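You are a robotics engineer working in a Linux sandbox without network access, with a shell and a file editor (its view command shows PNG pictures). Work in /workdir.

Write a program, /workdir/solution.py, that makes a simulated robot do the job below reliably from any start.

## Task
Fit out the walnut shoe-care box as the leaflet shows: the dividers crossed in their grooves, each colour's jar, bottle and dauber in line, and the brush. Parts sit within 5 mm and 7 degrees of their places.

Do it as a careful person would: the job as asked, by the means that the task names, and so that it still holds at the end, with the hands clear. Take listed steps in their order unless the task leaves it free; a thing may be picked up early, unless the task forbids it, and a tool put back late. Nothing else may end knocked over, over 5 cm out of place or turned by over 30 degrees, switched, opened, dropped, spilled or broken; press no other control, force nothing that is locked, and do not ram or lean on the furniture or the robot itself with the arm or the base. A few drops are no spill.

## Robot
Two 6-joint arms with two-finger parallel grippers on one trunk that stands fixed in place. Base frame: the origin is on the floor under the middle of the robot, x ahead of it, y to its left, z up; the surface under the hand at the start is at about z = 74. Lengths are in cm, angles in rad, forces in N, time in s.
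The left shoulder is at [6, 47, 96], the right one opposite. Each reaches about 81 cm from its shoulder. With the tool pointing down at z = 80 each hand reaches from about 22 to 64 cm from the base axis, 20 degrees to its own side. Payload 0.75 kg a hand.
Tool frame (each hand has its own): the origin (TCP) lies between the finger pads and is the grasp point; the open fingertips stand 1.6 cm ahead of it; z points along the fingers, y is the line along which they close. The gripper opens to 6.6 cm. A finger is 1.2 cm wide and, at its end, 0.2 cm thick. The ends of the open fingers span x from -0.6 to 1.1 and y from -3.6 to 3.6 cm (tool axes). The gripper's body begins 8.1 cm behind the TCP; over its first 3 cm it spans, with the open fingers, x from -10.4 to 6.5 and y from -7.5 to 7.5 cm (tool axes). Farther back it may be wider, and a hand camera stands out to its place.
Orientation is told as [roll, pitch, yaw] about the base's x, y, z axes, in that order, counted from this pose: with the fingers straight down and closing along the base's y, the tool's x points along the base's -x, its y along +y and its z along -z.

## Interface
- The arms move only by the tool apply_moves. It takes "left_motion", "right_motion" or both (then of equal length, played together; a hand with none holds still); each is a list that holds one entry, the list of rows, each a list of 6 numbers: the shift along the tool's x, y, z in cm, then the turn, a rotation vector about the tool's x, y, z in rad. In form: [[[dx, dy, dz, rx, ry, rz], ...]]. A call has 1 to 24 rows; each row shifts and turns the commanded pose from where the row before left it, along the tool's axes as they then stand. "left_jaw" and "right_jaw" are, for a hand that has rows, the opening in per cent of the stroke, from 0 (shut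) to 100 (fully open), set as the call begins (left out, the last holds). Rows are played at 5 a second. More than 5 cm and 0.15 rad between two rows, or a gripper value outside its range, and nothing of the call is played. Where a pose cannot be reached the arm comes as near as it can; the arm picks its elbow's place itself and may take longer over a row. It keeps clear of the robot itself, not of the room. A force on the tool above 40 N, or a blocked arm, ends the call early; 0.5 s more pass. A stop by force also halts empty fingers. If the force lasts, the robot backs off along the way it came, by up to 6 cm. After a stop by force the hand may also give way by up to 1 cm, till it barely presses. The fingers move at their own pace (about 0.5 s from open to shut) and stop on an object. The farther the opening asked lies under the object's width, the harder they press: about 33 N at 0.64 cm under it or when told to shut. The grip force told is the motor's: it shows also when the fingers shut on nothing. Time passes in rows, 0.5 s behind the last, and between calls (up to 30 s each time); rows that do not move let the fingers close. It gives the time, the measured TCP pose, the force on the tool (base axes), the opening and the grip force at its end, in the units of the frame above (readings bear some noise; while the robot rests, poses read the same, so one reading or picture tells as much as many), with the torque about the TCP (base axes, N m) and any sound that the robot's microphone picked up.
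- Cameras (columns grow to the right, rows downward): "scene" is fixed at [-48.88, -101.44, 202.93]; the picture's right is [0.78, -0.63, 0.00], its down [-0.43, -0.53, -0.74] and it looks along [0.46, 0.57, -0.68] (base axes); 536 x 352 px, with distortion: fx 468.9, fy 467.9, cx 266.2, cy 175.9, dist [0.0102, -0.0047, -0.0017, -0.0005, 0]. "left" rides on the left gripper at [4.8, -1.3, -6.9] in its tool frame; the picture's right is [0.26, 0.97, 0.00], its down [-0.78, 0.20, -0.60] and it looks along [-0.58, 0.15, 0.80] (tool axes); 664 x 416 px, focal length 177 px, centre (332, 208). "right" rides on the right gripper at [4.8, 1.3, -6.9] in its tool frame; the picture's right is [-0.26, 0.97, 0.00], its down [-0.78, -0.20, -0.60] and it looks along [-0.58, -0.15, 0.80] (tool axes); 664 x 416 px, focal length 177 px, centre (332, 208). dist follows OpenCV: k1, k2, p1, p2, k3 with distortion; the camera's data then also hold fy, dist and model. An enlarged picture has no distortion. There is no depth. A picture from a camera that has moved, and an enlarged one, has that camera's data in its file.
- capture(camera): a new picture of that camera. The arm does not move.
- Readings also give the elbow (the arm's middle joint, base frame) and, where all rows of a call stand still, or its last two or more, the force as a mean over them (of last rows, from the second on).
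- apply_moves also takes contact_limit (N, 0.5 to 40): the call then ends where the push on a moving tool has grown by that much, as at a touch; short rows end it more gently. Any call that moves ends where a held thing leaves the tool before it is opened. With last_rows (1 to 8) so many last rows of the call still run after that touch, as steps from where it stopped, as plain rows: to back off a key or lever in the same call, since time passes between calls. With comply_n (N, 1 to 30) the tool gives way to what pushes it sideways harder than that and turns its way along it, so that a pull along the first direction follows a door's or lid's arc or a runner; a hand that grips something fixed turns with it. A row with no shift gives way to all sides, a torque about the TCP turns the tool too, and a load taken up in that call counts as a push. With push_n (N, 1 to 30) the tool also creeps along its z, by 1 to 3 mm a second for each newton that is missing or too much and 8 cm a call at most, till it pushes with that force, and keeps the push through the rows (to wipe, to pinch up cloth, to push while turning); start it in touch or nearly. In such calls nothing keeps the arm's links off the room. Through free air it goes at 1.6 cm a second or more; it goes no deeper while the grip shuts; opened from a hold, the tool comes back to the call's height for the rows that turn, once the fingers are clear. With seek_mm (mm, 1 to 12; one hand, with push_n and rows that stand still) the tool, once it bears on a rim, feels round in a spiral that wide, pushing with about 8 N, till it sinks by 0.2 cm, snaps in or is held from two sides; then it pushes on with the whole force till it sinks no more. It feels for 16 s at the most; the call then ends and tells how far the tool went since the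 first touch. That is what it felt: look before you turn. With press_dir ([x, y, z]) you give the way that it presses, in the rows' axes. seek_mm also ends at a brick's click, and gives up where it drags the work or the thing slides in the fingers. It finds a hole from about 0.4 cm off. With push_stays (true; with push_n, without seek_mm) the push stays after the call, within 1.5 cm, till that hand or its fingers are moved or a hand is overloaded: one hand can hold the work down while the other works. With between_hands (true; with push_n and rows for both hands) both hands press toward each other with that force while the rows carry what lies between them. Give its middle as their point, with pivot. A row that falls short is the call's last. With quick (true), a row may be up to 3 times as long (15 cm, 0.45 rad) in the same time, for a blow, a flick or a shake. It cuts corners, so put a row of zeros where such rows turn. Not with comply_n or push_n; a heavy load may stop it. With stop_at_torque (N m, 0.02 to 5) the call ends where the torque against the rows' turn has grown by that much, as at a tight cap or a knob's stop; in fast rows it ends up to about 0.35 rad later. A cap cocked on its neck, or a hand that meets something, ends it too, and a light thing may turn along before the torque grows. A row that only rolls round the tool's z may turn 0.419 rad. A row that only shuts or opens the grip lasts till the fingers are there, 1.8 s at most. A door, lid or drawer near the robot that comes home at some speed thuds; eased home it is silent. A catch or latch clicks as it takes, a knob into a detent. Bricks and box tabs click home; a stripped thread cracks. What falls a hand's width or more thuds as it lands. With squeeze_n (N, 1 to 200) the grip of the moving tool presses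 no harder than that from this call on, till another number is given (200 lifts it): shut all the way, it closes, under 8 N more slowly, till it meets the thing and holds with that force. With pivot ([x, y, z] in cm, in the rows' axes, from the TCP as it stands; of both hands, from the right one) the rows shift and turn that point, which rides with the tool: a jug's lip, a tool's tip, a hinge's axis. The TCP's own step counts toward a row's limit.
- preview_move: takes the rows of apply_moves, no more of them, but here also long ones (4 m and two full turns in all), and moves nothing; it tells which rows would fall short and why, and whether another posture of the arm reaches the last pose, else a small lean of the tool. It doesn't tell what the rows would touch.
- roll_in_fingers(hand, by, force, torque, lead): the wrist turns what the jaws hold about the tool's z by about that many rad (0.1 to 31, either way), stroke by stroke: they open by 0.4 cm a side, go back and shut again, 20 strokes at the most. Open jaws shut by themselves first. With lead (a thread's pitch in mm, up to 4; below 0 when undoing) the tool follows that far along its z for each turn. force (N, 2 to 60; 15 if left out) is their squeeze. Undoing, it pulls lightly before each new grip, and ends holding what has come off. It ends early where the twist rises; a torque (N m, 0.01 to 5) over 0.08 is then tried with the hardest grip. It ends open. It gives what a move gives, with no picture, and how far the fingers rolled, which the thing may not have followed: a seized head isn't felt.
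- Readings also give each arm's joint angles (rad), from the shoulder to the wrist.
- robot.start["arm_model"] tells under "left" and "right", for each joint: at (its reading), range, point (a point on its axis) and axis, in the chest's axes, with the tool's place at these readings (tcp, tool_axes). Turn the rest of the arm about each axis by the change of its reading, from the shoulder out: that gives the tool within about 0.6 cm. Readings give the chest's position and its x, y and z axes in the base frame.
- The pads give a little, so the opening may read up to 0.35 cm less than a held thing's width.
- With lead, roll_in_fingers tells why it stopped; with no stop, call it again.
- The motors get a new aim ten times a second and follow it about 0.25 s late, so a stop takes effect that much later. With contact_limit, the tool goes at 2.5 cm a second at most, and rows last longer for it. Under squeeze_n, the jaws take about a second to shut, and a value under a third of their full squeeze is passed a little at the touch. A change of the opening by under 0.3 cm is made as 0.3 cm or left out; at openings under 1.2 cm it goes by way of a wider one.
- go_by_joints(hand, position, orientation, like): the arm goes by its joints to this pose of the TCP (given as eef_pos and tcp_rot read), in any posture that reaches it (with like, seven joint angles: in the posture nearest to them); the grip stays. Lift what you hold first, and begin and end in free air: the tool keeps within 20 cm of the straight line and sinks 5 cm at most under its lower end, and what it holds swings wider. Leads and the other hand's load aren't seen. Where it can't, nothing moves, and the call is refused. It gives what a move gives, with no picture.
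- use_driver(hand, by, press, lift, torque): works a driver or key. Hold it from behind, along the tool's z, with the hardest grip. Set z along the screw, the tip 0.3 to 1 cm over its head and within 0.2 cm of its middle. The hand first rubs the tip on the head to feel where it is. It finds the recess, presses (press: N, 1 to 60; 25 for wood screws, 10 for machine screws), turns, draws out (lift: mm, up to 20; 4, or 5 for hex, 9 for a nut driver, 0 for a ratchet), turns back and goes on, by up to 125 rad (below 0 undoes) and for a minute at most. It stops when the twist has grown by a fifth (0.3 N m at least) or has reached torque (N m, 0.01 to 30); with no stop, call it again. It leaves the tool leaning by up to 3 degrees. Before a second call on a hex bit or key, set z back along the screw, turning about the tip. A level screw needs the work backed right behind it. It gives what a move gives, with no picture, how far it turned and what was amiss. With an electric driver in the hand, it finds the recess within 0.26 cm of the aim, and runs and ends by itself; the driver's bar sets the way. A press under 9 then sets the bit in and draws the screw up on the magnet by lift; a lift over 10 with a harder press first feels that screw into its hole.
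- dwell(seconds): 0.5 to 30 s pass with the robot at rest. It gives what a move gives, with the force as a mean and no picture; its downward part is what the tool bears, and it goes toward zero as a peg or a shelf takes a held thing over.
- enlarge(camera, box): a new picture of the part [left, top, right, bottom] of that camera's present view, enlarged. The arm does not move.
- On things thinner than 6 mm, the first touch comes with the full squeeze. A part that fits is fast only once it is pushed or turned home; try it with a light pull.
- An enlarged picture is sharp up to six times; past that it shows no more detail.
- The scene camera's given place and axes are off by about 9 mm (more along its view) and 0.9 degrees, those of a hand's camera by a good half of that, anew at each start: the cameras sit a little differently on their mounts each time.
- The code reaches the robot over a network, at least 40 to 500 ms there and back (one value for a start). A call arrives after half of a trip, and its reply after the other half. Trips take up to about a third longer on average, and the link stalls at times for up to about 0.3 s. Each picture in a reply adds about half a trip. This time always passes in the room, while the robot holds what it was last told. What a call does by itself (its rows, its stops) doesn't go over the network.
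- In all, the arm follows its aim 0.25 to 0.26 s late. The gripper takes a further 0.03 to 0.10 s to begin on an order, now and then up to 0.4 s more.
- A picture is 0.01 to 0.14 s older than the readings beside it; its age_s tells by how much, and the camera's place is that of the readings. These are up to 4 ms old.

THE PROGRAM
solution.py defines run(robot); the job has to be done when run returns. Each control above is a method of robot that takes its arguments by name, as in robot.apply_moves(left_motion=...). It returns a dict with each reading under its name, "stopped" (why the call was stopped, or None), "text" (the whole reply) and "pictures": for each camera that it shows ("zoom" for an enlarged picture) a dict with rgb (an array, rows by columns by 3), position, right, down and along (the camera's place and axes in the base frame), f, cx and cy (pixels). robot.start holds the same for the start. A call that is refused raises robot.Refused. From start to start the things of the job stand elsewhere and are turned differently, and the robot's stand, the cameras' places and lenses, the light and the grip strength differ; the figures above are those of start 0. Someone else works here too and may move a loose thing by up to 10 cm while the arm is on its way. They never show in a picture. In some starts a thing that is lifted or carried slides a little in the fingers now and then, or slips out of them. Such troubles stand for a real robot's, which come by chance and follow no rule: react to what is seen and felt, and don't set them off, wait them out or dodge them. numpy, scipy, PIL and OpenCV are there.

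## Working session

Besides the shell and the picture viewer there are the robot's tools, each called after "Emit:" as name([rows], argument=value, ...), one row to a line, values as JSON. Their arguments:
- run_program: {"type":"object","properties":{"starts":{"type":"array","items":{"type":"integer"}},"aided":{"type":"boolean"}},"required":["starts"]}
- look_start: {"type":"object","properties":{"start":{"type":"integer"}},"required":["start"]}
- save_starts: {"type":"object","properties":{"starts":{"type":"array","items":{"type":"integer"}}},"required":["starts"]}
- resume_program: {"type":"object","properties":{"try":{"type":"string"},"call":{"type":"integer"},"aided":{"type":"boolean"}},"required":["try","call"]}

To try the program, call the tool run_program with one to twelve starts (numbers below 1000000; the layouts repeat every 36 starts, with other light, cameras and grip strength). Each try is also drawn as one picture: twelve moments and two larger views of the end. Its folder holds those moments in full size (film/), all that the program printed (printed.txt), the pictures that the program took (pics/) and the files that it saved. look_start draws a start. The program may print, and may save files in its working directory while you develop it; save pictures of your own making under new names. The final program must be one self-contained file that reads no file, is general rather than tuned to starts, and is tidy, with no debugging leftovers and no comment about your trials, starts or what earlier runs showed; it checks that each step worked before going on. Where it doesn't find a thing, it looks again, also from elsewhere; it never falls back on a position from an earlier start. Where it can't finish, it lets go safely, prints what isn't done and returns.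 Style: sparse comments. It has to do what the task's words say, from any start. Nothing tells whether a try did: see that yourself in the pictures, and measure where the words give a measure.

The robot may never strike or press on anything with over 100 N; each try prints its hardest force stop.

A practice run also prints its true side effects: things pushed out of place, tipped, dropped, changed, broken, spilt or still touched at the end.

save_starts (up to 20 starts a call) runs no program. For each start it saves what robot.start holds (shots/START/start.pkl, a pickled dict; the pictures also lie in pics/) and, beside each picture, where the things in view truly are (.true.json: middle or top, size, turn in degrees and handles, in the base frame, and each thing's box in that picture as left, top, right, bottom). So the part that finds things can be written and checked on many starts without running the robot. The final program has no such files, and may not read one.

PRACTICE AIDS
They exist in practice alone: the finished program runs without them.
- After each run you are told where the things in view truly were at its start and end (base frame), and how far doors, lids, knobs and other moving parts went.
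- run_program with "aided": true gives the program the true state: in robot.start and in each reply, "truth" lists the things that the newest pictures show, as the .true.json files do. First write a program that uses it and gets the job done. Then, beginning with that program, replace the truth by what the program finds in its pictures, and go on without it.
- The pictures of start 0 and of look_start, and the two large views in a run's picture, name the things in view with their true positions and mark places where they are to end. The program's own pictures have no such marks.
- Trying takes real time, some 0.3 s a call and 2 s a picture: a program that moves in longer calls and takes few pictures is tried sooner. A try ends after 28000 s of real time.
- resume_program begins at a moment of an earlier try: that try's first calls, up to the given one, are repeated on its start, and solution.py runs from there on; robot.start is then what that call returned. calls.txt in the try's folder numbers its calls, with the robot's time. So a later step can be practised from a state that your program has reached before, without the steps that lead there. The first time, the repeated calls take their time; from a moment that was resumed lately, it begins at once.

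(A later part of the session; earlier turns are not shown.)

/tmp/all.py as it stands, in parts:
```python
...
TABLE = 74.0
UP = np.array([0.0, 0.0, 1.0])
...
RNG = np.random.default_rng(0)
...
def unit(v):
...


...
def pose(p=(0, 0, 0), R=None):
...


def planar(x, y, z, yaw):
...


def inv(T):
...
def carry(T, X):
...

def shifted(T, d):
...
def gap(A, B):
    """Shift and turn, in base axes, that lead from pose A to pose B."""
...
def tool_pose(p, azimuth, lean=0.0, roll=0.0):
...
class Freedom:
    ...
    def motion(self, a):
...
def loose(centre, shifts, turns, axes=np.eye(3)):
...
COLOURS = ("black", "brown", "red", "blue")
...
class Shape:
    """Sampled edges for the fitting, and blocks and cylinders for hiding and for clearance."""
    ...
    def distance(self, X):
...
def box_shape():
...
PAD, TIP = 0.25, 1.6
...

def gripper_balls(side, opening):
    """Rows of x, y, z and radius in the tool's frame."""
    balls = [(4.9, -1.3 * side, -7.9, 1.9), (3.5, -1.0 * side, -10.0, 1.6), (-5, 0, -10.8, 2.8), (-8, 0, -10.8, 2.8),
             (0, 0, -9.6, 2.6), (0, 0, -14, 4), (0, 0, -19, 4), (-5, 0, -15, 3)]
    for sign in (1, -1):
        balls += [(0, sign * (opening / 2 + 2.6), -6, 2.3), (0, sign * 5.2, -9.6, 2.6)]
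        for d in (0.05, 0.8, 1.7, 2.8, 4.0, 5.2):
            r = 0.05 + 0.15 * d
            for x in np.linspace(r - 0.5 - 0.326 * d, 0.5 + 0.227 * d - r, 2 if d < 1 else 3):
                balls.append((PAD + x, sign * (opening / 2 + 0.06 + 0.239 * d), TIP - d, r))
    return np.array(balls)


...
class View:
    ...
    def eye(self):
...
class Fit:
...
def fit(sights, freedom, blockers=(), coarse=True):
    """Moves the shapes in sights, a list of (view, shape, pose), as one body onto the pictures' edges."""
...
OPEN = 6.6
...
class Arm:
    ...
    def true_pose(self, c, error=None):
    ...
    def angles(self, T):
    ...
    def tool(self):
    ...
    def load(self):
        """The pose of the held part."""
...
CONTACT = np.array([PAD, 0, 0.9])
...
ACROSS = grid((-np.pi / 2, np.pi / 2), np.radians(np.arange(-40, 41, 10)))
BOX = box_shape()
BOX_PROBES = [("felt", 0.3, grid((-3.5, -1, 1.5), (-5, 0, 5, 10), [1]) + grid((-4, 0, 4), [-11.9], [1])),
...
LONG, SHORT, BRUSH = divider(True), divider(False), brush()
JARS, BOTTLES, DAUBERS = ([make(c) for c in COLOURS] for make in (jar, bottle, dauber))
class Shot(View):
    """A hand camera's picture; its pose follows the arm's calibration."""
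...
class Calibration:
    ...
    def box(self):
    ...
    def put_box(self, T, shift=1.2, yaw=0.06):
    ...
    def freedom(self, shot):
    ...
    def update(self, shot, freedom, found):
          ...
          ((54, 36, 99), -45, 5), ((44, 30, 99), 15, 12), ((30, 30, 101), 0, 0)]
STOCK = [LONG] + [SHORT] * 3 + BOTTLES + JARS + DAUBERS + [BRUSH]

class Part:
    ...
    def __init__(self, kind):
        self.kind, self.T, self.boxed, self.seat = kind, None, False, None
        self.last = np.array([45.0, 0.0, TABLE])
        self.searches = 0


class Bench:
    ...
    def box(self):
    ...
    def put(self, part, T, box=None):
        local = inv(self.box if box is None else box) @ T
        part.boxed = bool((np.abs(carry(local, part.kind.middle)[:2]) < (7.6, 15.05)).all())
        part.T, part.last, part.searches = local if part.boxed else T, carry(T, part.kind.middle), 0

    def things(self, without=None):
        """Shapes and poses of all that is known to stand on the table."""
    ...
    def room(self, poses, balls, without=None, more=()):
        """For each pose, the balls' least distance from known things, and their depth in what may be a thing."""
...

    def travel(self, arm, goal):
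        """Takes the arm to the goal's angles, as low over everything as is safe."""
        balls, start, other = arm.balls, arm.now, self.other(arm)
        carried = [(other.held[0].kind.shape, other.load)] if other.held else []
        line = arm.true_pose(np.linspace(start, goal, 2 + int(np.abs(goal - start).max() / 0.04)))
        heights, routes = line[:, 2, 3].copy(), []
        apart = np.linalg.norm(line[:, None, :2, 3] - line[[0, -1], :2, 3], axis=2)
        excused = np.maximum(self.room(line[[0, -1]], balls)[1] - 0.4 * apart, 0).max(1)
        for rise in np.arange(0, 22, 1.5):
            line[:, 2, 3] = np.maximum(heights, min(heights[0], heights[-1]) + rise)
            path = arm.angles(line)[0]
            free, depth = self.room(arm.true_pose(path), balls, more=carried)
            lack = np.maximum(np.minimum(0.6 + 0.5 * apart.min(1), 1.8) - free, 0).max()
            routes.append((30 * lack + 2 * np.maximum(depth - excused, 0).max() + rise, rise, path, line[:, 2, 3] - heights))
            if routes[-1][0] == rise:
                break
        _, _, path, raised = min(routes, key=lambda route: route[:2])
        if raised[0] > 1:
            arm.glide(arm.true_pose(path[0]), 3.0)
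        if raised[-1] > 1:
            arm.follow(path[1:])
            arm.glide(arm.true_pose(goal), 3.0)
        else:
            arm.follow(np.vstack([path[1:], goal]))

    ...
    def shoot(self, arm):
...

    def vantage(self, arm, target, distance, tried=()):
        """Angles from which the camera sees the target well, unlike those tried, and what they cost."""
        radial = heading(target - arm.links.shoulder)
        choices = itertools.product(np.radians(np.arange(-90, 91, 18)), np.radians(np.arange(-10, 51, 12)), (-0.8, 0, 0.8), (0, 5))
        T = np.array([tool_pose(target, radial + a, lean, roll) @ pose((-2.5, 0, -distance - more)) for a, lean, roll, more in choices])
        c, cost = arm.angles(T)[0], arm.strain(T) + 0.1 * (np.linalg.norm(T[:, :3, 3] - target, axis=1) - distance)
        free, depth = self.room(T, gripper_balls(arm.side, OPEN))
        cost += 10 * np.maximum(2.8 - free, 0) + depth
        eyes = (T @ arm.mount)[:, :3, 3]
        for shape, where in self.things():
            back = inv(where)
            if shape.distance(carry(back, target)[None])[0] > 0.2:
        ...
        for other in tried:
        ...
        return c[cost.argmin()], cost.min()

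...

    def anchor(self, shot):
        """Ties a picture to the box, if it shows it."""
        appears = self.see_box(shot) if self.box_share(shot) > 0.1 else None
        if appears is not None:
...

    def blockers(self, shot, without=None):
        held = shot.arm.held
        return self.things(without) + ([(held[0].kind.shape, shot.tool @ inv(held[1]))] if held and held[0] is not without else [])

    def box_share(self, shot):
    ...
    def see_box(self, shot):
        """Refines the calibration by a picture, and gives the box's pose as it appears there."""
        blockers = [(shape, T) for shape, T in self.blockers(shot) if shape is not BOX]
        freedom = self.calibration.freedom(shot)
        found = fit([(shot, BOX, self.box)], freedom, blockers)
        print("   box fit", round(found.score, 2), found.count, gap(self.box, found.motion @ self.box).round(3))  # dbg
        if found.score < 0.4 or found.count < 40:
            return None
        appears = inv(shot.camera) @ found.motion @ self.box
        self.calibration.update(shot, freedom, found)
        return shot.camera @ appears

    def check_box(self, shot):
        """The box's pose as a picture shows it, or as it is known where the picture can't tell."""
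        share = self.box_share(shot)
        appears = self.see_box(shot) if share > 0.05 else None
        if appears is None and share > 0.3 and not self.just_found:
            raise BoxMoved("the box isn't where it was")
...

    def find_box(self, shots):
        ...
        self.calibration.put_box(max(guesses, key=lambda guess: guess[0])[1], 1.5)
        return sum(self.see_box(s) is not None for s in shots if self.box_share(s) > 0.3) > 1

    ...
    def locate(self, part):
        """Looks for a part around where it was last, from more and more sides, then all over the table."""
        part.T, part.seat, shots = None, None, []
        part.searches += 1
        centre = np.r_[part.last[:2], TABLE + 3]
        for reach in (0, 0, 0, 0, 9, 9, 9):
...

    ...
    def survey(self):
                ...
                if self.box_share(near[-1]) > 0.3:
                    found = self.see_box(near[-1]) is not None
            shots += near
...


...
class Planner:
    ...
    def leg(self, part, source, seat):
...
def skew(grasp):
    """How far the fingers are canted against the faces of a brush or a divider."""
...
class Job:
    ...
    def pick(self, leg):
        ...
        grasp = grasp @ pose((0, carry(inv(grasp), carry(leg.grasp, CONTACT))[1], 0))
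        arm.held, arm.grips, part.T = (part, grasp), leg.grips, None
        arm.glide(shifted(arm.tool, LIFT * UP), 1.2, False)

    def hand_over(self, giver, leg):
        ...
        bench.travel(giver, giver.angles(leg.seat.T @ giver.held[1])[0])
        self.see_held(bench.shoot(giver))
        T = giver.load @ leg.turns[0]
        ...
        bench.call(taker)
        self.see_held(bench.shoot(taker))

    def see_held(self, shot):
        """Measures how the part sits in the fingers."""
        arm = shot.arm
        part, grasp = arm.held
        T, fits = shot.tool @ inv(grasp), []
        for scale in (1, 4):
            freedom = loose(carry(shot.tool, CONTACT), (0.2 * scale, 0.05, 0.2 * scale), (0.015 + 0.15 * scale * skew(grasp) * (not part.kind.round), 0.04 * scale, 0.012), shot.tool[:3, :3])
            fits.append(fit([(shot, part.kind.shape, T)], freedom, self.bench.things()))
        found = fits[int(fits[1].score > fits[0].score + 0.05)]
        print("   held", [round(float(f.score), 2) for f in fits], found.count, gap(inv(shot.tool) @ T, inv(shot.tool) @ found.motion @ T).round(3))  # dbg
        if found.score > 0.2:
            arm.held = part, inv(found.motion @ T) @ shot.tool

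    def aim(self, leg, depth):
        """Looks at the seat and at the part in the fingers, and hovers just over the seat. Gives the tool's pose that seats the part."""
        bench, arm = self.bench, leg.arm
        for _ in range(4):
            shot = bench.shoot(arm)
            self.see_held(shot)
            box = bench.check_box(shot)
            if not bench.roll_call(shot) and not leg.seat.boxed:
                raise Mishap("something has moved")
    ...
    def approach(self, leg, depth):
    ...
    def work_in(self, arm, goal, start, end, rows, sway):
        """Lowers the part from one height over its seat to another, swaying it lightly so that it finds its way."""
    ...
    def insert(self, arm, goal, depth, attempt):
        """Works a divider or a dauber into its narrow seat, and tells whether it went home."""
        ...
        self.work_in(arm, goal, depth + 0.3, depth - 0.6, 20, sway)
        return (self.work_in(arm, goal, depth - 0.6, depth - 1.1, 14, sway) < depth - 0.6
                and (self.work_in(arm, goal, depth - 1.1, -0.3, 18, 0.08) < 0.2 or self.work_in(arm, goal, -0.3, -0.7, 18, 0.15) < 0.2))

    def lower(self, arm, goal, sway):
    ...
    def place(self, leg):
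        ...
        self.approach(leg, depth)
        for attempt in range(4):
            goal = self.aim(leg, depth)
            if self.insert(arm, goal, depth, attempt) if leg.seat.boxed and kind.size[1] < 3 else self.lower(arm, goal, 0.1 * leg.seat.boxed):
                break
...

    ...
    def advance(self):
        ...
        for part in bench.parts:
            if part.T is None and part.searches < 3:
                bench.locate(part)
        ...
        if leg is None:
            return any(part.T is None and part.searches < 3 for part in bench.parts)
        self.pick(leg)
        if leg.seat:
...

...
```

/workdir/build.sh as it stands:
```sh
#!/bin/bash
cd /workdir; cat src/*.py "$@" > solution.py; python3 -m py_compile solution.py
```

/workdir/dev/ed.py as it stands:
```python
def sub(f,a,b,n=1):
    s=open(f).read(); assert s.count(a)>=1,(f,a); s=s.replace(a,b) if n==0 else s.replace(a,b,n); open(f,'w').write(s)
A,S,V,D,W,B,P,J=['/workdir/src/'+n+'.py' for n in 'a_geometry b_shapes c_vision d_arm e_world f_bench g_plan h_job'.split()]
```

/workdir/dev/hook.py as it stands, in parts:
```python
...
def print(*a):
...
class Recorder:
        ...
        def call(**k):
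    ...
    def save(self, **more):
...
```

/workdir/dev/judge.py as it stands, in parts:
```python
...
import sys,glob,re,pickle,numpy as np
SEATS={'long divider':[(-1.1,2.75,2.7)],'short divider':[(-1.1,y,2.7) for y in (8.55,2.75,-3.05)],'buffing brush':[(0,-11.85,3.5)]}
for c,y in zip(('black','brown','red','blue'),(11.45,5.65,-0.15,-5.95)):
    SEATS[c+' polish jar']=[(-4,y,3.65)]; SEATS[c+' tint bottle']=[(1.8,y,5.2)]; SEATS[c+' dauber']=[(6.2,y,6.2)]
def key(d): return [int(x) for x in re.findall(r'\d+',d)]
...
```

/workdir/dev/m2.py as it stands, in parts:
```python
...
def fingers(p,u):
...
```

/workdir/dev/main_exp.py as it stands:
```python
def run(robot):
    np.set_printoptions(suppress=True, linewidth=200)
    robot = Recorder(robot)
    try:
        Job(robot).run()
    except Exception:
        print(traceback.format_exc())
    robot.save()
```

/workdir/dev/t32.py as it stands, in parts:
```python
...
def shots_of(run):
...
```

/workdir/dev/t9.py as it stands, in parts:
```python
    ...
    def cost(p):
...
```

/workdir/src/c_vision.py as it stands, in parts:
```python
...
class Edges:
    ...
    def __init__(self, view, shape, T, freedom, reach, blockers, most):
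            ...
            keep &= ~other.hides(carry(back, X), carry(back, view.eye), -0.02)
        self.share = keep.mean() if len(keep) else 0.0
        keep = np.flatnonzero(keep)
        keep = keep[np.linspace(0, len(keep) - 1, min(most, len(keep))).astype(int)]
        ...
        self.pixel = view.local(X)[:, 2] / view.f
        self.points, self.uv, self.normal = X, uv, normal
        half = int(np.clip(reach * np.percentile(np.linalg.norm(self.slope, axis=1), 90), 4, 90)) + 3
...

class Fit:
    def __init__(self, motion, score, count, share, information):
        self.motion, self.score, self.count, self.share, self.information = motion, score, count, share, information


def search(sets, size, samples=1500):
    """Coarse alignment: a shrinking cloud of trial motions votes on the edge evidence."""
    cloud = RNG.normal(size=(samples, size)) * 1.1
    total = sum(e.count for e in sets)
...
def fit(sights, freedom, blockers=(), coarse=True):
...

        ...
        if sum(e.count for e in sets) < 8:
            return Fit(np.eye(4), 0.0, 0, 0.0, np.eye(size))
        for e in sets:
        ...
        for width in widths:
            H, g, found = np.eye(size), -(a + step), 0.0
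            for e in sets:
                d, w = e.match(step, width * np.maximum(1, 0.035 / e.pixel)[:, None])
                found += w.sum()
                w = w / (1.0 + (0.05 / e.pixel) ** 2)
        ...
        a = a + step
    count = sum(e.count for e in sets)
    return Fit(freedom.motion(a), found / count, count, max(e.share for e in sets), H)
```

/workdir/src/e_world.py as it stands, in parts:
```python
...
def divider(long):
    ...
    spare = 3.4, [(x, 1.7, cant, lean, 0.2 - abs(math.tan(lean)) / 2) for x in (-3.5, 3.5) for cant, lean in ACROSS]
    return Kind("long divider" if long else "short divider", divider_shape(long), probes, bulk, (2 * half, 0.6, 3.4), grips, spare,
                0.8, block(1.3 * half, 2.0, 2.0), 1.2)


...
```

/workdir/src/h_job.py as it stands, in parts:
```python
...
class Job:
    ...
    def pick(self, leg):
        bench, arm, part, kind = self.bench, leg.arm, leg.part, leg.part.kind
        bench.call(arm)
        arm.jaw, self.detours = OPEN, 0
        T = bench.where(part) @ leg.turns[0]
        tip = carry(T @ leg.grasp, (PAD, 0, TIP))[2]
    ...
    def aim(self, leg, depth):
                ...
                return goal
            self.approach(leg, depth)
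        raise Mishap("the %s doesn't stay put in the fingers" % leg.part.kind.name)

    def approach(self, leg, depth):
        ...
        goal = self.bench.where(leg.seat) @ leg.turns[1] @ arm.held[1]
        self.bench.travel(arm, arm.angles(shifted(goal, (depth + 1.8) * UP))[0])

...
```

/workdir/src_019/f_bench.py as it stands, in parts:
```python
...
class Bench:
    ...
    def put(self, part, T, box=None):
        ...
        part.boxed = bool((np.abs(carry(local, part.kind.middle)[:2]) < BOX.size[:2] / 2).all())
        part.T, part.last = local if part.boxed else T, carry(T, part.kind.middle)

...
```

View /workdir/view/a.png

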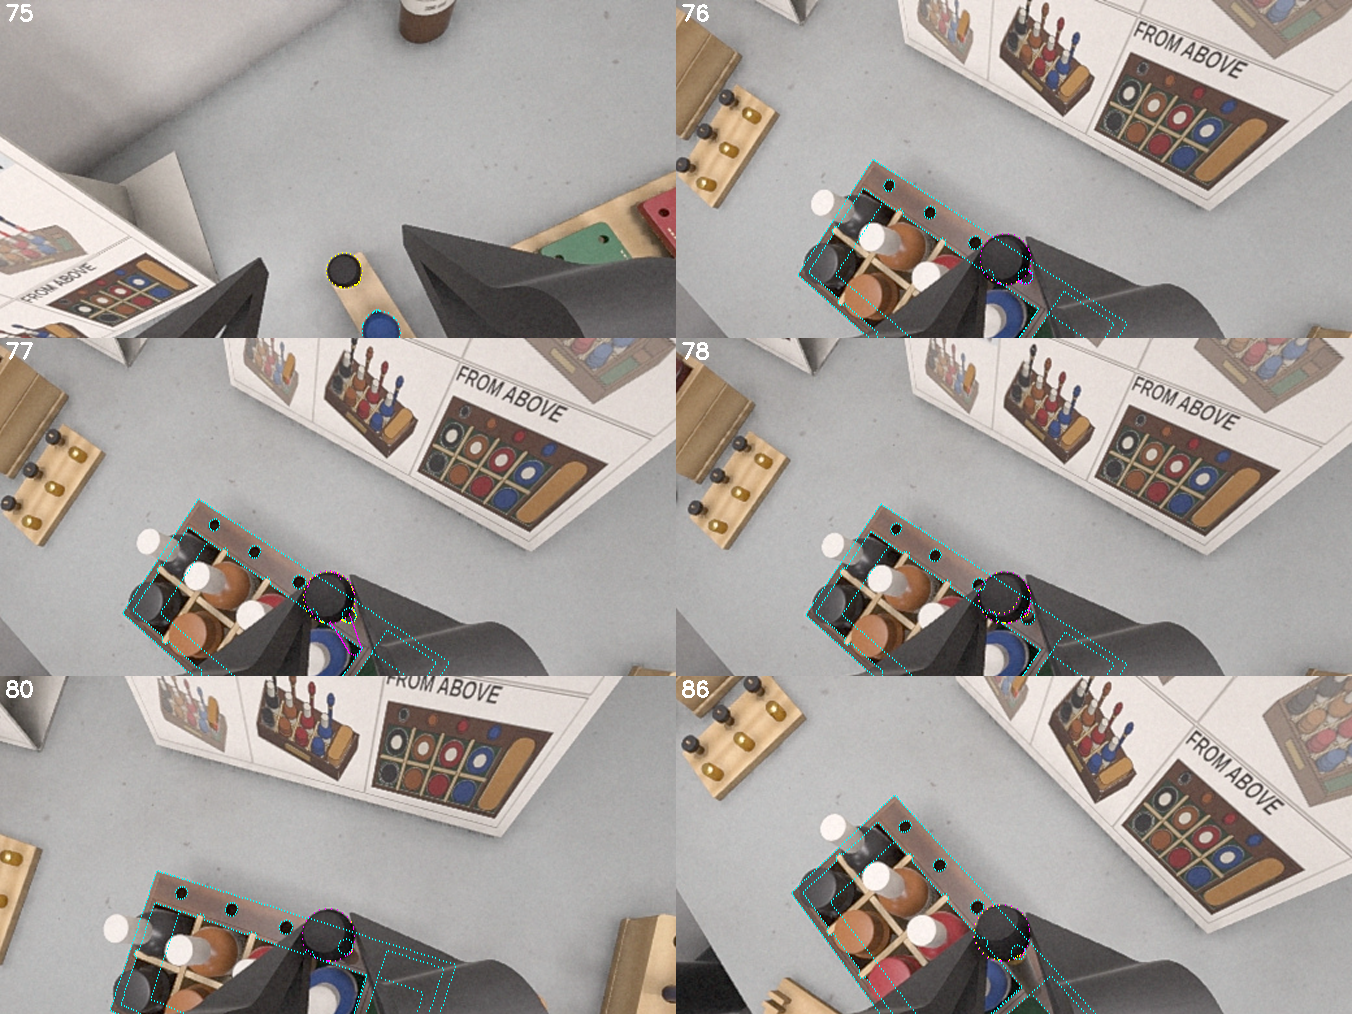

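```bash
cd /workdir && cp -r src src_023 && cat dev/t32.py; grep -h -B12 'held thing left\|has left the fingers' runs/0[12]*/log.txt | grep -A0 '  pick' | awk '{print $3}' | sort | uniq -c; cat runs/02[0-3]*/log.txt | grep 'box fit' | awk '{s=$3; c=$4; b=(c<40)?"a<40":(c<100)?"b<100":(c<200)?"c<200":"d"; k=int(s*10)/10; h[b" "k]++} END{for(x in h) print x,h[x]}' | sort | tr '\n' ';'
```

```text
from state import *
def shots_of(run):
    R=pickle.load(open(glob.glob(f'/workdir/runs/{run}')[0]+'/rec.pkl','rb')); b=Bench(Fake(R['start'])); takes=[]
    for n,k,r in R['calls']:
        if n=='apply_moves': b.arms['right_motion' in k].note(r)
        if n=='capture':
            h=k['camera']; a=b.arms[HANDS.index(h)]; p=r['pictures'][h]; takes.append((a,(dict(p,rgb=cv2.imdecode(p['rgb'],1)),a.now,a.opening),r.get('truth',[])))
    for a in b.arms: learn_camera(a,[t for x,t,_ in takes if x is a][:6])
    return b,takes
if __name__=='__main__':
  ims=[]
  for run in sys.argv[1:]:
    b,takes=shots_of(run); n=0
    for a,t,tr in takes[20:]:
        if (abs(t[2]-3.96)<.05 or abs(t[2]-2.2)<.06):
            s=Shot(a,*t); im=np.clip(s.rgb[50:230,260:400],0,255).astype(np.uint8); ims.append(im); n+=1
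            if n==8: break
  ims+=[ims[0]*0]*(-len(ims)%8)
  im=np.vstack([np.hstack(ims[i:i+8]) for i in range(0,len(ims),8)]); np.save('/tmp/lab.npy',im)
  cv2.imwrite('view/a.png',cv2.resize(im[...,::-1],None,fx=1.5,fy=1.5))
     13 
      5 bottle
      5 divider
      3 jar
      1 right
a<40 0 1;a<40 0.5 6;a<40 0.6 7;a<40 0.7 11;a<40 0.8 15;a<40 0.9 6;b<100 0 2;b<100 0.1 5;b<100 0.3 2;b<100 0.4 6;b<100 0.5 8;b<100 0.6 36;b<100 0.7 34;b<100 0.8 18;b<100 0.9 1;c<200 0 2;c<200 0.1 3;c<200 0.2 2;c<200 0.4 11;c<200 0.5 19;c<200 0.6 78;c<200 0.7 99;c<200 0.8 6;d 0 1;d 0.1 1;d 0.2 2;d 0.4 27;d 0.5 301;d 0.6 1131;d 0.7 590;d 0.8 6;
```

```bash
cd /workdir && python3 - <<'EOF'
import sys; sys.path.insert(0,'dev')
from ed import *
sub(V,"self.points, self.uv, self.normal = X, uv, normal","self.runs = E[:, 3:5] ** 2")
sub(V,"        self.share = keep.mean() if len(keep) else 0.0\n","")
sub(V,'''class Fit:
    def __init__(self, motion, score, count, share, information):
        self.motion, self.score, self.count, self.share, self.information = motion, score, count, share, information
''','''class Fit:
    """The score is the share of the edges that were found; weakest is that of those along x or those along y."""

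    def __init__(self, motion, information, matches=np.zeros(0), runs=np.zeros((0, 2))):
        self.motion, self.information, self.count = motion, information, len(matches)
        self.score = matches.sum() / max(self.count, 1)
        self.weakest = ((matches @ runs + 10 * self.score) / (runs.sum(0) + 10)).min()
''')
sub(V,"return Fit(np.eye(4), 0.0, 0, 0.0, np.eye(size))","return Fit(np.eye(4), np.eye(size))",0)
sub(V,"H, g, found = np.eye(size), -(a + step), 0.0","H, g, matches = np.eye(size), -(a + step), []")
sub(V,"found += w.sum()","matches.append(w)")
sub(V,'''    count = sum(e.count for e in sets)
    return Fit(freedom.motion(a), found / count, count, max(e.share for e in sets), H)''','''    return Fit(freedom.motion(a), H, np.concatenate(matches), np.concatenate([e.runs for e in sets]))''')
EOF
grep -n "\.share\|\.points\|\.uv\|\.normal" src/*.py
cat > dev/t35.py <<'EOF'
from t32 import *
NAMES={'long divider':LONG,'short divider':SHORT,'buffing brush':BRUSH}
for c,j,bo,d in zip(COLOURS,JARS,BOTTLES,DAUBERS): NAMES[c+' polish jar']=j; NAMES[c+' tint bottle']=bo; NAMES[c+' dauber']=d
def things_of(tr):
    return [(NAMES[t['name']].shape,planar(*t['centre'],np.radians(t['yaw']))@pose(-NAMES[t['name']].middle)) for t in tr if t['name'] in NAMES]
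if __name__=='__main__':
  out=[]
  for run in sys.argv[1:]:
    b,takes=shots_of(run)
    t=[t for t in takes[0][2]+takes[1][2] if 'box' in t['name']][0]
    b.calibration.put_box(planar(*t['centre'][:2],TABLE,np.radians(t['yaw']+90)),0.3,0.01)
    for n,(a,t,tr) in enumerate(takes):
        s=Shot(a,*t); share=b.box_share(s)
        if share<0.05: continue
        bl=things_of(tr); fr=b.calibration.freedom(s); f=fit([(s,BOX,b.box)],fr,bl)
        if n>=20:
            out.append((0,share,f.count,f.score,f.weakest,n+1,int(run.split('start')[1])))
            for kind in (1,2):
                d=RNG.uniform(2,10); ang=RNG.choice([-1,1])*np.pi/2+RNG.normal()*0.05 if kind==1 else RNG.uniform(0,6.28)
                keep=b.calibration.place.copy(); wrong=b.box@pose((d*np.cos(ang),d*np.sin(ang),0)); D=wrong@inv(b.box)
                b.calibration.place[:2]=wrong[:2,3]
                g=fit([(s,BOX,b.box)],fr,[(sh,D@T) if BOX.distance(carry(inv(inv(D)@wrong),T[:3,3])[None])[0]<0.3 else (sh,T) for sh,T in bl])
                out.append((kind,b.box_share(s),g.count,g.score,g.weakest,n+1,d)); b.calibration.place=keep
        if f.score>0.4 and f.count>40: b.calibration.update(s,fr,f)
  np.save('/tmp/boxfits.npy',np.array(out))
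EOF
cd dev && time python3 t35.py 023_start3 023_start15 023_start12 023_start13 023_start26 023_start23 && python3 - <<'EOF'
import numpy as np
np.set_printoptions(suppress=True,precision=2,linewidth=170)
o=np.load('/tmp/boxfits.npy')
for kind in (0,1,2):
  for lo,hi in ((0,40),(40,100),(100,250),(250,2000)):
    m=o[(o[:,0]==kind)&(o[:,2]>=lo)&(o[:,2]<hi)]
    if len(m): print(kind,lo,len(m),'score',np.percentile(m[:,3],[0,2,10,50,90,98,100]),'weak',np.percentile(m[:,4],[0,2,10,50,90,98,100]),'share',np.percentile(m[:,1],[0,50,100]))
m=o[o[:,0]==0]; print(m[np.argsort(m[:,4])[:12]])
EOF
```

```text
src/c_vision.py:170:    cloud = RNG.normal(size=(samples, size)) * 1.1
src/c_vision.py:181:        cloud = elite[RNG.integers(len(elite), size=samples)] + 0.5 * RNG.normal(size=(samples, size)) @ jitter.T
0 0 7 score [0.39 0.42 0.55 0.69 0.78 0.8  0.8 ] weak [0.32 0.35 0.5  0.65 0.75 0.79 0.8 ] share [0.07 0.07 0.2 ]
0 40 18 score [0.29 0.33 0.44 0.62 0.7  0.76 0.76] weak [0.28 0.32 0.41 0.59 0.7  0.71 0.71] share [0.07 0.1  0.27]
0 100 89 score [0.41 0.45 0.56 0.68 0.75 0.77 0.79] weak [0.39 0.4  0.51 0.64 0.73 0.76 0.79] share [0.07 0.27 0.67]
0 250 299 score [0.17 0.46 0.56 0.66 0.73 0.76 0.78] weak [0.07 0.4  0.53 0.62 0.71 0.75 0.78] share [0.27 0.6  1.  ]
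1 0 14 score [0.   0.   0.   0.29 0.47 0.69 0.77] weak [0.   0.   0.   0.19 0.44 0.66 0.73] share [0.   0.07 0.13]
1 40 22 score [0.11 0.12 0.16 0.34 0.52 0.55 0.56] weak [0.05 0.06 0.08 0.16 0.38 0.43 0.45] share [0.   0.07 0.27]
1 100 90 score [0.03 0.05 0.15 0.32 0.47 0.53 0.67] weak [0.01 0.03 0.05 0.12 0.29 0.38 0.66] share [0.07 0.33 0.53]
1 250 287 score [0.04 0.08 0.18 0.29 0.4  0.48 0.61] weak [0.01 0.02 0.04 0.09 0.24 0.32 0.39] share [0.27 0.6  1.  ]
2 0 14 score [0.   0.   0.   0.   0.13 0.28 0.33] weak [0.   0.   0.   0.   0.09 0.29 0.35] share [0.   0.   0.07]
2 40 27 score [0.02 0.03 0.06 0.17 0.28 0.41 0.49] weak [0.02 0.02 0.05 0.1  0.22 0.33 0.44] share [0.   0.13 0.2 ]
2 100 111 score [0.   0.   0.02 0.1  0.29 0.36 0.41] weak [0.   0.   0.01 0.06 0.17 0.25 0.34] share [0.13 0.27 0.6 ]
2 250 261 score [0.01 0.02 0.03 0.11 0.24 0.34 0.41] weak [0.   0.01 0.02 0.06 0.13 0.21 0.26] share [0.27 0.6  1.  ]
[[  0.     0.47 326.     0.17   0.07  93.    23.  ]
 [  0.     0.47 347.     0.27   0.13 100.    26.  ]
 [  0.     0.6  349.     0.29   0.15  87.     3.  ]
 [  0.     0.53 311.     0.23   0.16  99.    13.  ]
 [  0.     0.47 356.     0.31   0.17  83.    12.  ]
 [  0.     0.2   52.     0.29   0.28  78.    23.  ]
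 [  0.     0.13  39.     0.39   0.32  73.     3.  ]
 [  0.     0.13  61.     0.41   0.38  94.    13.  ]
 [  0.     0.87 382.     0.42   0.39  67.     3.  ]
 [  0.     0.33 233.     0.43   0.39 104.    15.  ]
 [  0.     0.4  232.     0.41   0.39  79.    23.  ]
 [  0.     0.53 220.     0.46   0.4   77.     3.  ]]
real	1m57.716s
user	3m44.700s
sys	0m0.258s
```

```bash
cd /workdir && python3 - <<'EOF'
import sys; sys.path.insert(0,'dev')
from ed import *
sub(S,'''def gripper_balls(side, opening):''','''def gripper_shape():
    s = Shape()
    s.blocks = [((-10.4, -7.5, -28), (6.8, 7.5, -6)), ((-2.3, -5, -6), (2.6, 5, -2)), ((-1.4, -2.8, -2), (1.7, 2.8, TIP))]
    return s


def gripper_balls(side, opening):''')
sub(W,"BOX = box_shape()","BOX, GRIPPER = box_shape(), gripper_shape()")
sub(B,'''    def travel(self, arm, goal):
        """Takes the arm to the goal's angles, as low over everything as is safe."""
        balls, start, other = arm.balls, arm.now, self.other(arm)
        carried = [(other.held[0].kind.shape, other.load)] if other.held else []
''','''    def company(self, arm):
        """The other hand and its load, as things."""
        other = self.other(arm)
        return [(GRIPPER, other.tool), (other.held[0].kind.shape, other.load)] if other.held else []

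    def travel(self, arm, goal):
        """Takes the arm to the goal's angles, as low over everything as is safe."""
        balls, start = arm.balls, arm.now
''')
sub(B,"self.room(arm.true_pose(path), balls, more=carried)","self.room(arm.true_pose(path), balls, more=self.company(arm))")
sub(B,'''    def vantage(self, arm, target, distance, tried=()):
        """Angles from which the camera sees the target well, unlike those tried, and what they cost."""''',
'''    def vantage(self, arm, target, distance, tried=(), along=None):
        """Angles from which the camera sees the target well, unlike those tried or along a line, and what they cost."""''')
sub(B,'''        free, depth = self.room(T, gripper_balls(arm.side, OPEN))
        cost += 10 * np.maximum(2.8 - free, 0) + depth
        eyes = (T @ arm.mount)[:, :3, 3]
        for shape, where in self.things():''','''        free, depth = self.room(T, gripper_balls(arm.side, OPEN), more=self.company(arm))
        cost += 10 * np.maximum(2.8 - free, 0) + depth
        eyes = (T @ arm.mount)[:, :3, 3]
        if along is not None:
            cost += 4 * np.maximum(0.6 - np.abs(unit(eyes - target) @ along), 0)
        for shape, where in self.things() + self.company(arm):''')
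sub(B,'''    def anchor(self, shot):''','''    def watch(self, arm, target):
        """A picture by the free hand, which sees from the side how this one holds its part."""
        other = self.other(arm)
        self.travel(other, self.vantage(other, target, 13, along=arm.tool[:3, 1])[0])
        return self.shoot(other)

    def anchor(self, shot):''')
sub(B,'''        held = shot.arm.held
        return self.things(without) + ([(held[0].kind.shape, shot.tool @ inv(held[1]))] if held and held[0] is not without else [])''',
'''        held = shot.arm.held
        own = [(held[0].kind.shape, shot.tool @ inv(held[1]))] if held and held[0] is not without else []
        return self.things(without) + own + self.company(shot.arm)''')
sub(B,'''        """Refines the calibration by a picture, and gives the box's pose as it appears there."""''','''        """Refines the calibration by a picture. Gives the box's pose as it appears there, and whether the picture speaks against it."""''')
sub(B,'''round(found.score, 2), found.count, gap(self.box''','''round(found.score, 2), round(found.weakest, 2), found.count, gap(self.box''')
sub(B,'''        if found.score < 0.4 or found.count < 40:
            return None
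        appears = inv(shot.camera) @ found.motion @ self.box
        self.calibration.update(shot, freedom, found)
        return shot.camera @ appears
''','''        if found.weakest < 0.37 or found.count < 40:
            return None, found.count > 100 or found.count > 40 and found.weakest < 0.2
        appears = inv(shot.camera) @ found.motion @ self.box
        self.calibration.update(shot, freedom, found)
        return shot.camera @ appears, False
''')
sub(B,'''        share = self.box_share(shot)
        appears = self.see_box(shot) if share > 0.05 else None
        if appears is None and share > 0.3 and not self.just_found:''','''        appears, denied = self.see_box(shot)
        if denied and not self.just_found:''')
sub(B,"appears = self.see_box(shot) if self.box_share(shot) > 0.1 else None","appears, _ = self.see_box(shot)")
sub(B,"sum(self.see_box(s) is not None for s in shots if self.box_share(s) > 0.3) > 1","sum(self.see_box(s)[0] is not None for s in shots if self.box_share(s) > 0.3) > 1")
sub(B,"found = self.see_box(near[-1]) is not None","found = self.see_box(near[-1])[0] is not None")
sub(B,'''        blockers = [(shape, T) for shape, T in self.blockers(shot) if shape is not BOX]
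''','''        if not self.box_share(shot):
            return None, False
        blockers = [(shape, T) for shape, T in self.blockers(shot) if shape is not BOX]
''')
sub(B,"part.T, part.last, part.searches = local if part.boxed else T, carry(T, part.kind.middle), 0","part.T, part.last = local if part.boxed else T, carry(T, part.kind.middle)")
sub(B,'''        part.T, part.seat, shots = None, None, []
        part.searches += 1
''','''        part.T, part.seat, shots = None, None, []
        part.searches -= 1
''')
sub(B,"self.searches = 0","self.searches = SEARCHES")
sub(B,"STOCK = [LONG]","SEARCHES = 5\nSTOCK = [LONG]")
sub(J,"arm.held, arm.grips, part.T = (part, grasp), leg.grips, None","arm.held, arm.grips, part.T, part.searches = (part, grasp), leg.grips, None, SEARCHES")
sub(J,"if part.T is None and part.searches < 3:","if part.T is None and part.searches:")
sub(J,'''            return any(part.T is None and part.searches < 3 for part in bench.parts)
''','''            doubtful = [part for part in bench.parts if part.searches and not part.seat and any(part.kind is seat.kind for seat in seats)]
            for part in doubtful:
                part.T = None
            return bool(doubtful)
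''')
sub(J,"self.see_held(bench.shoot(giver))","self.see_held(giver, bench.shoot(giver))")
sub(J,"self.see_held(bench.shoot(taker))","self.see_held(taker, bench.shoot(taker))")
sub(J,'''    def see_held(self, shot):
        """Measures how the part sits in the fingers."""
        arm = shot.arm
        part, grasp = arm.held
        T, fits = shot.tool @ inv(grasp), []
        for scale in (1, 4):
            freedom = loose(carry(shot.tool, CONTACT), (0.2 * scale, 0.05, 0.2 * scale), (0.015 + 0.15 * scale * skew(grasp) * (not part.kind.round), 0.04 * scale, 0.012), shot.tool[:3, :3])
            fits.append(fit([(shot, part.kind.shape, T)], freedom, self.bench.things()))
        found = fits[int(fits[1].score > fits[0].score + 0.05)]
        print("   held", [round(float(f.score), 2) for f in fits], found.count, gap(inv(shot.tool) @ T, inv(shot.tool) @ found.motion @ T).round(3))  # dbg
        if found.score > 0.2:
            arm.held = part, inv(found.motion @ T) @ shot.tool

    def aim(self, leg, depth):
        """Looks at the seat and at the part in the fingers, and hovers just over the seat. Gives the tool's pose that seats the part."""
        bench, arm = self.bench, leg.arm
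        for _ in range(4):
            shot = bench.shoot(arm)
            self.see_held(shot)
            box = bench.check_box(shot)
''','''    def see_held(self, arm, shot):
        """Measures how the part sits in the fingers, by a picture of either hand."""
        (part, grasp), tool, T, own = arm.held, arm.tool, arm.load, shot.arm is arm
        cant = 0.15 * skew(grasp) * (not part.kind.round)
        blockers, fits = self.bench.things() + [(GRIPPER, tool)] * (not own), []
        for scale in (1, 4):
            shifts = (0.2 * scale, 0.05, 0.2 * scale) if own else (0.2, 0.2, 0.15)
            freedom = loose(carry(tool, CONTACT), shifts, (0.015 + cant * scale, 0.04 * scale, 0.012), tool[:3, :3])
            fits.append(fit([(shot, part.kind.shape, T)], freedom, blockers))
        found = fits[int(fits[1].score > fits[0].score + 0.05)]
        print("   held" if own else "   watched", [round(float(f.score), 2) for f in fits], found.count, gap(inv(tool) @ T, inv(tool) @ found.motion @ T).round(3))  # dbg
        if found.score > 0.2:
            arm.held = part, inv(found.motion @ T) @ tool

    def aim(self, leg, depth, watched):
        """Looks at the seat and at the part in the fingers, and hovers just over the seat. Gives the tool's pose that seats the part."""
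        bench, arm = self.bench, leg.arm
        for _ in range(4):
            if watched:
                side = bench.watch(arm, arm.load[:3, 3] + UP)
                box_there = bench.check_box(side)
            shot = bench.shoot(arm)
            self.see_held(arm, shot)
            box = bench.check_box(shot)
            if watched:
                side.camera = box @ inv(box_there) @ side.camera
                self.see_held(arm, side)
''')
sub(J,'''        return (self.work_in(arm, goal, depth - 0.6, depth - 1.1, 14, sway) < depth - 0.6
                and (self.work_in(arm, goal, depth - 1.1, -0.3, 18, 0.08) < 0.2 or self.work_in(arm, goal, -0.3, -0.7, 18, 0.15) < 0.2))''',
'''        if self.work_in(arm, goal, depth - 0.6, depth - 1.1, 14, sway) > depth - 0.6:
            return False
        left = self.work_in(arm, goal, depth - 1.1, -0.3, 18, 0.08)
        return left < 0.2 or left < 1.3 and self.work_in(arm, goal, -0.3, -0.7, 18, 0.15) < 0.2''')
sub(J,'''        for attempt in range(4):
            goal = self.aim(leg, depth)
            if self.insert(arm, goal, depth, attempt) if leg.seat.boxed and kind.size[1] < 3 else self.lower(arm, goal, 0.1 * leg.seat.boxed):''',
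'''        narrow = leg.seat.boxed and kind.size[1] < 3
        hidden = kind in DAUBERS and not -0.2 < arm.held[1][0, 2] * np.sign(arm.held[1][0, 0]) < 0.6
        for attempt in range(4):
            goal = self.aim(leg, depth, narrow and (hidden or attempt > 0))
            if self.insert(arm, goal, depth, attempt) if narrow else self.lower(arm, goal, 0.1 * leg.seat.boxed):''')
EOF
python3 - <<'EOF'
import sys; sys.path.insert(0,'/workdir/dev')
from lib import *
for l in (-0.9,-0.3,0.3,0.9):
    g=tool_pose((0,0,0),0,l); print(l,g[:3,:3].round(2).tolist())
EOF
```

```text
-0.9 [[-0.62, 0.0, -0.78], [0.0, 1.0, 0.0], [0.78, 0.0, -0.62]]
-0.3 [[-0.96, 0.0, -0.3], [0.0, 1.0, 0.0], [0.3, 0.0, -0.96]]
0.3 [[-0.96, 0.0, 0.3], [0.0, 1.0, 0.0], [-0.3, 0.0, -0.96]]
0.9 [[-0.62, 0.0, 0.78], [0.0, 1.0, 0.0], [-0.78, 0.0, -0.62]]
```

```bash
cd /workdir && python3 - <<'EOF'
import sys; sys.path.insert(0,'dev')
from ed import *
sub(J,"not -0.2 < arm.held[1][0, 2] * np.sign(arm.held[1][0, 0]) < 0.6","not -0.2 < -arm.held[1][2, 0] < 0.6")
sub(J,'''        bench.call(arm)
        self.approach(leg, depth)
        narrow''','''        self.approach(leg, depth)
        narrow''')
sub(J,'''        self.bench.travel(arm, arm.angles(shifted(goal, (depth + 1.8) * UP))[0])''','''        self.bench.call(arm)
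        self.bench.travel(arm, arm.angles(shifted(goal, (depth + 1.8) * UP))[0])''')
EOF
./build.sh dev/hook.py dev/main_exp.py; grep -n 'pick .* dauber' runs/023_start{3,16,23,26}/log.txt | cut -c1-140
```

```text
runs/023_start3/log.txt:259:  pick black dauber right score 0.71 off [ 0.    0.06 -0.04  0.    0.    0.  ] lean -52 cost 4.5  
runs/023_start3/log.txt:273:  pick brown dauber right score 0.69 off [ 0.12  0.06 -0.02  0.    0.    0.  ] lean -44 cost 2.4  
runs/023_start3/log.txt:288:  pick red dauber right score 0.66 off [ 0.09  0.07 -0.06  0.    0.    0.  ] lean 32 cost 1.2  
runs/023_start3/log.txt:303:  pick blue dauber right score 0.69 off [-0.01  0.03 -0.    0.    0.    0.  ] lean 24 cost 0.5  
runs/023_start16/log.txt:259:  pick black dauber right score 0.58 off [-0.05  0.01 -0.1   0.    0.    0.  ] lean -56 cost 5.2  
runs/023_start16/log.txt:273:  pick brown dauber right score 0.72 off [-0.08  0.03 -0.05  0.    0.    0.  ] lean -44 cost 2.6  
runs/023_start16/log.txt:287:  pick red dauber right score 0.52 off [-0.21 -0.08 -0.04  0.    0.    0.  ] lean 32 cost 1.3  
runs/023_start16/log.txt:301:  pick blue dauber right score 0.63 off [-0.16 -0.05 -0.05  0.    0.    0.  ] lean 24 cost 0.6  
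runs/023_start23/log.txt:255:  pick black dauber right score 0.62 off [ 0.02 -0.09  0.05  0.    0.    0.  ] lean 32 cost 8.8 relay 
runs/023_start23/log.txt:282:  pick black dauber left score 0.6 off [-0.09  0.01 -0.01  0.    0.    0.  ] lean -52 cost 3.8  
runs/023_start23/log.txt:297:  pick brown dauber right score 0.73 off [-0.08 -0.01 -0.01  0.    0.    0.  ] lean -52 cost 4.4  
runs/023_start23/log.txt:312:  pick red dauber right score 0.83 off [-0.06 -0.07 -0.03  0.    0.    0.  ] lean -44 cost 2.5  
runs/023_start23/log.txt:327:  pick blue dauber right score 0.63 off [ 0.01 -0.01  0.01  0.    0.    0.  ] lean 32 cost 1.1  
runs/023_start26/log.txt:259:  pick black dauber right score 0.75 off [0.03 0.01 0.02 0.   0.   0.  ] lean -40 cost 3.4  
runs/023_start26/log.txt:273:  pick brown dauber right score 0.6 off [ 0.14 -0.07  0.07  0.    0.    0.  ] lean 32 cost 1.0  
runs/023_start26/log.txt:293:  pick blue dauber right score 0.14 off [-0.03  0.5   0.02  0.    0.    0.  ] lean 32 cost 0.6  
runs/023_start26/log.txt:300:  pick blue dauber right score 0.41 off [-0.03 -0.04  0.02  0.    0.    0.  ] lean 32 cost 0.6  
runs/023_start26/log.txt:326:  pick red dauber right score 0.66 off [ 0.08 -0.08  0.03  0.    0.    0.  ] lean 24 cost 0.5  
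```

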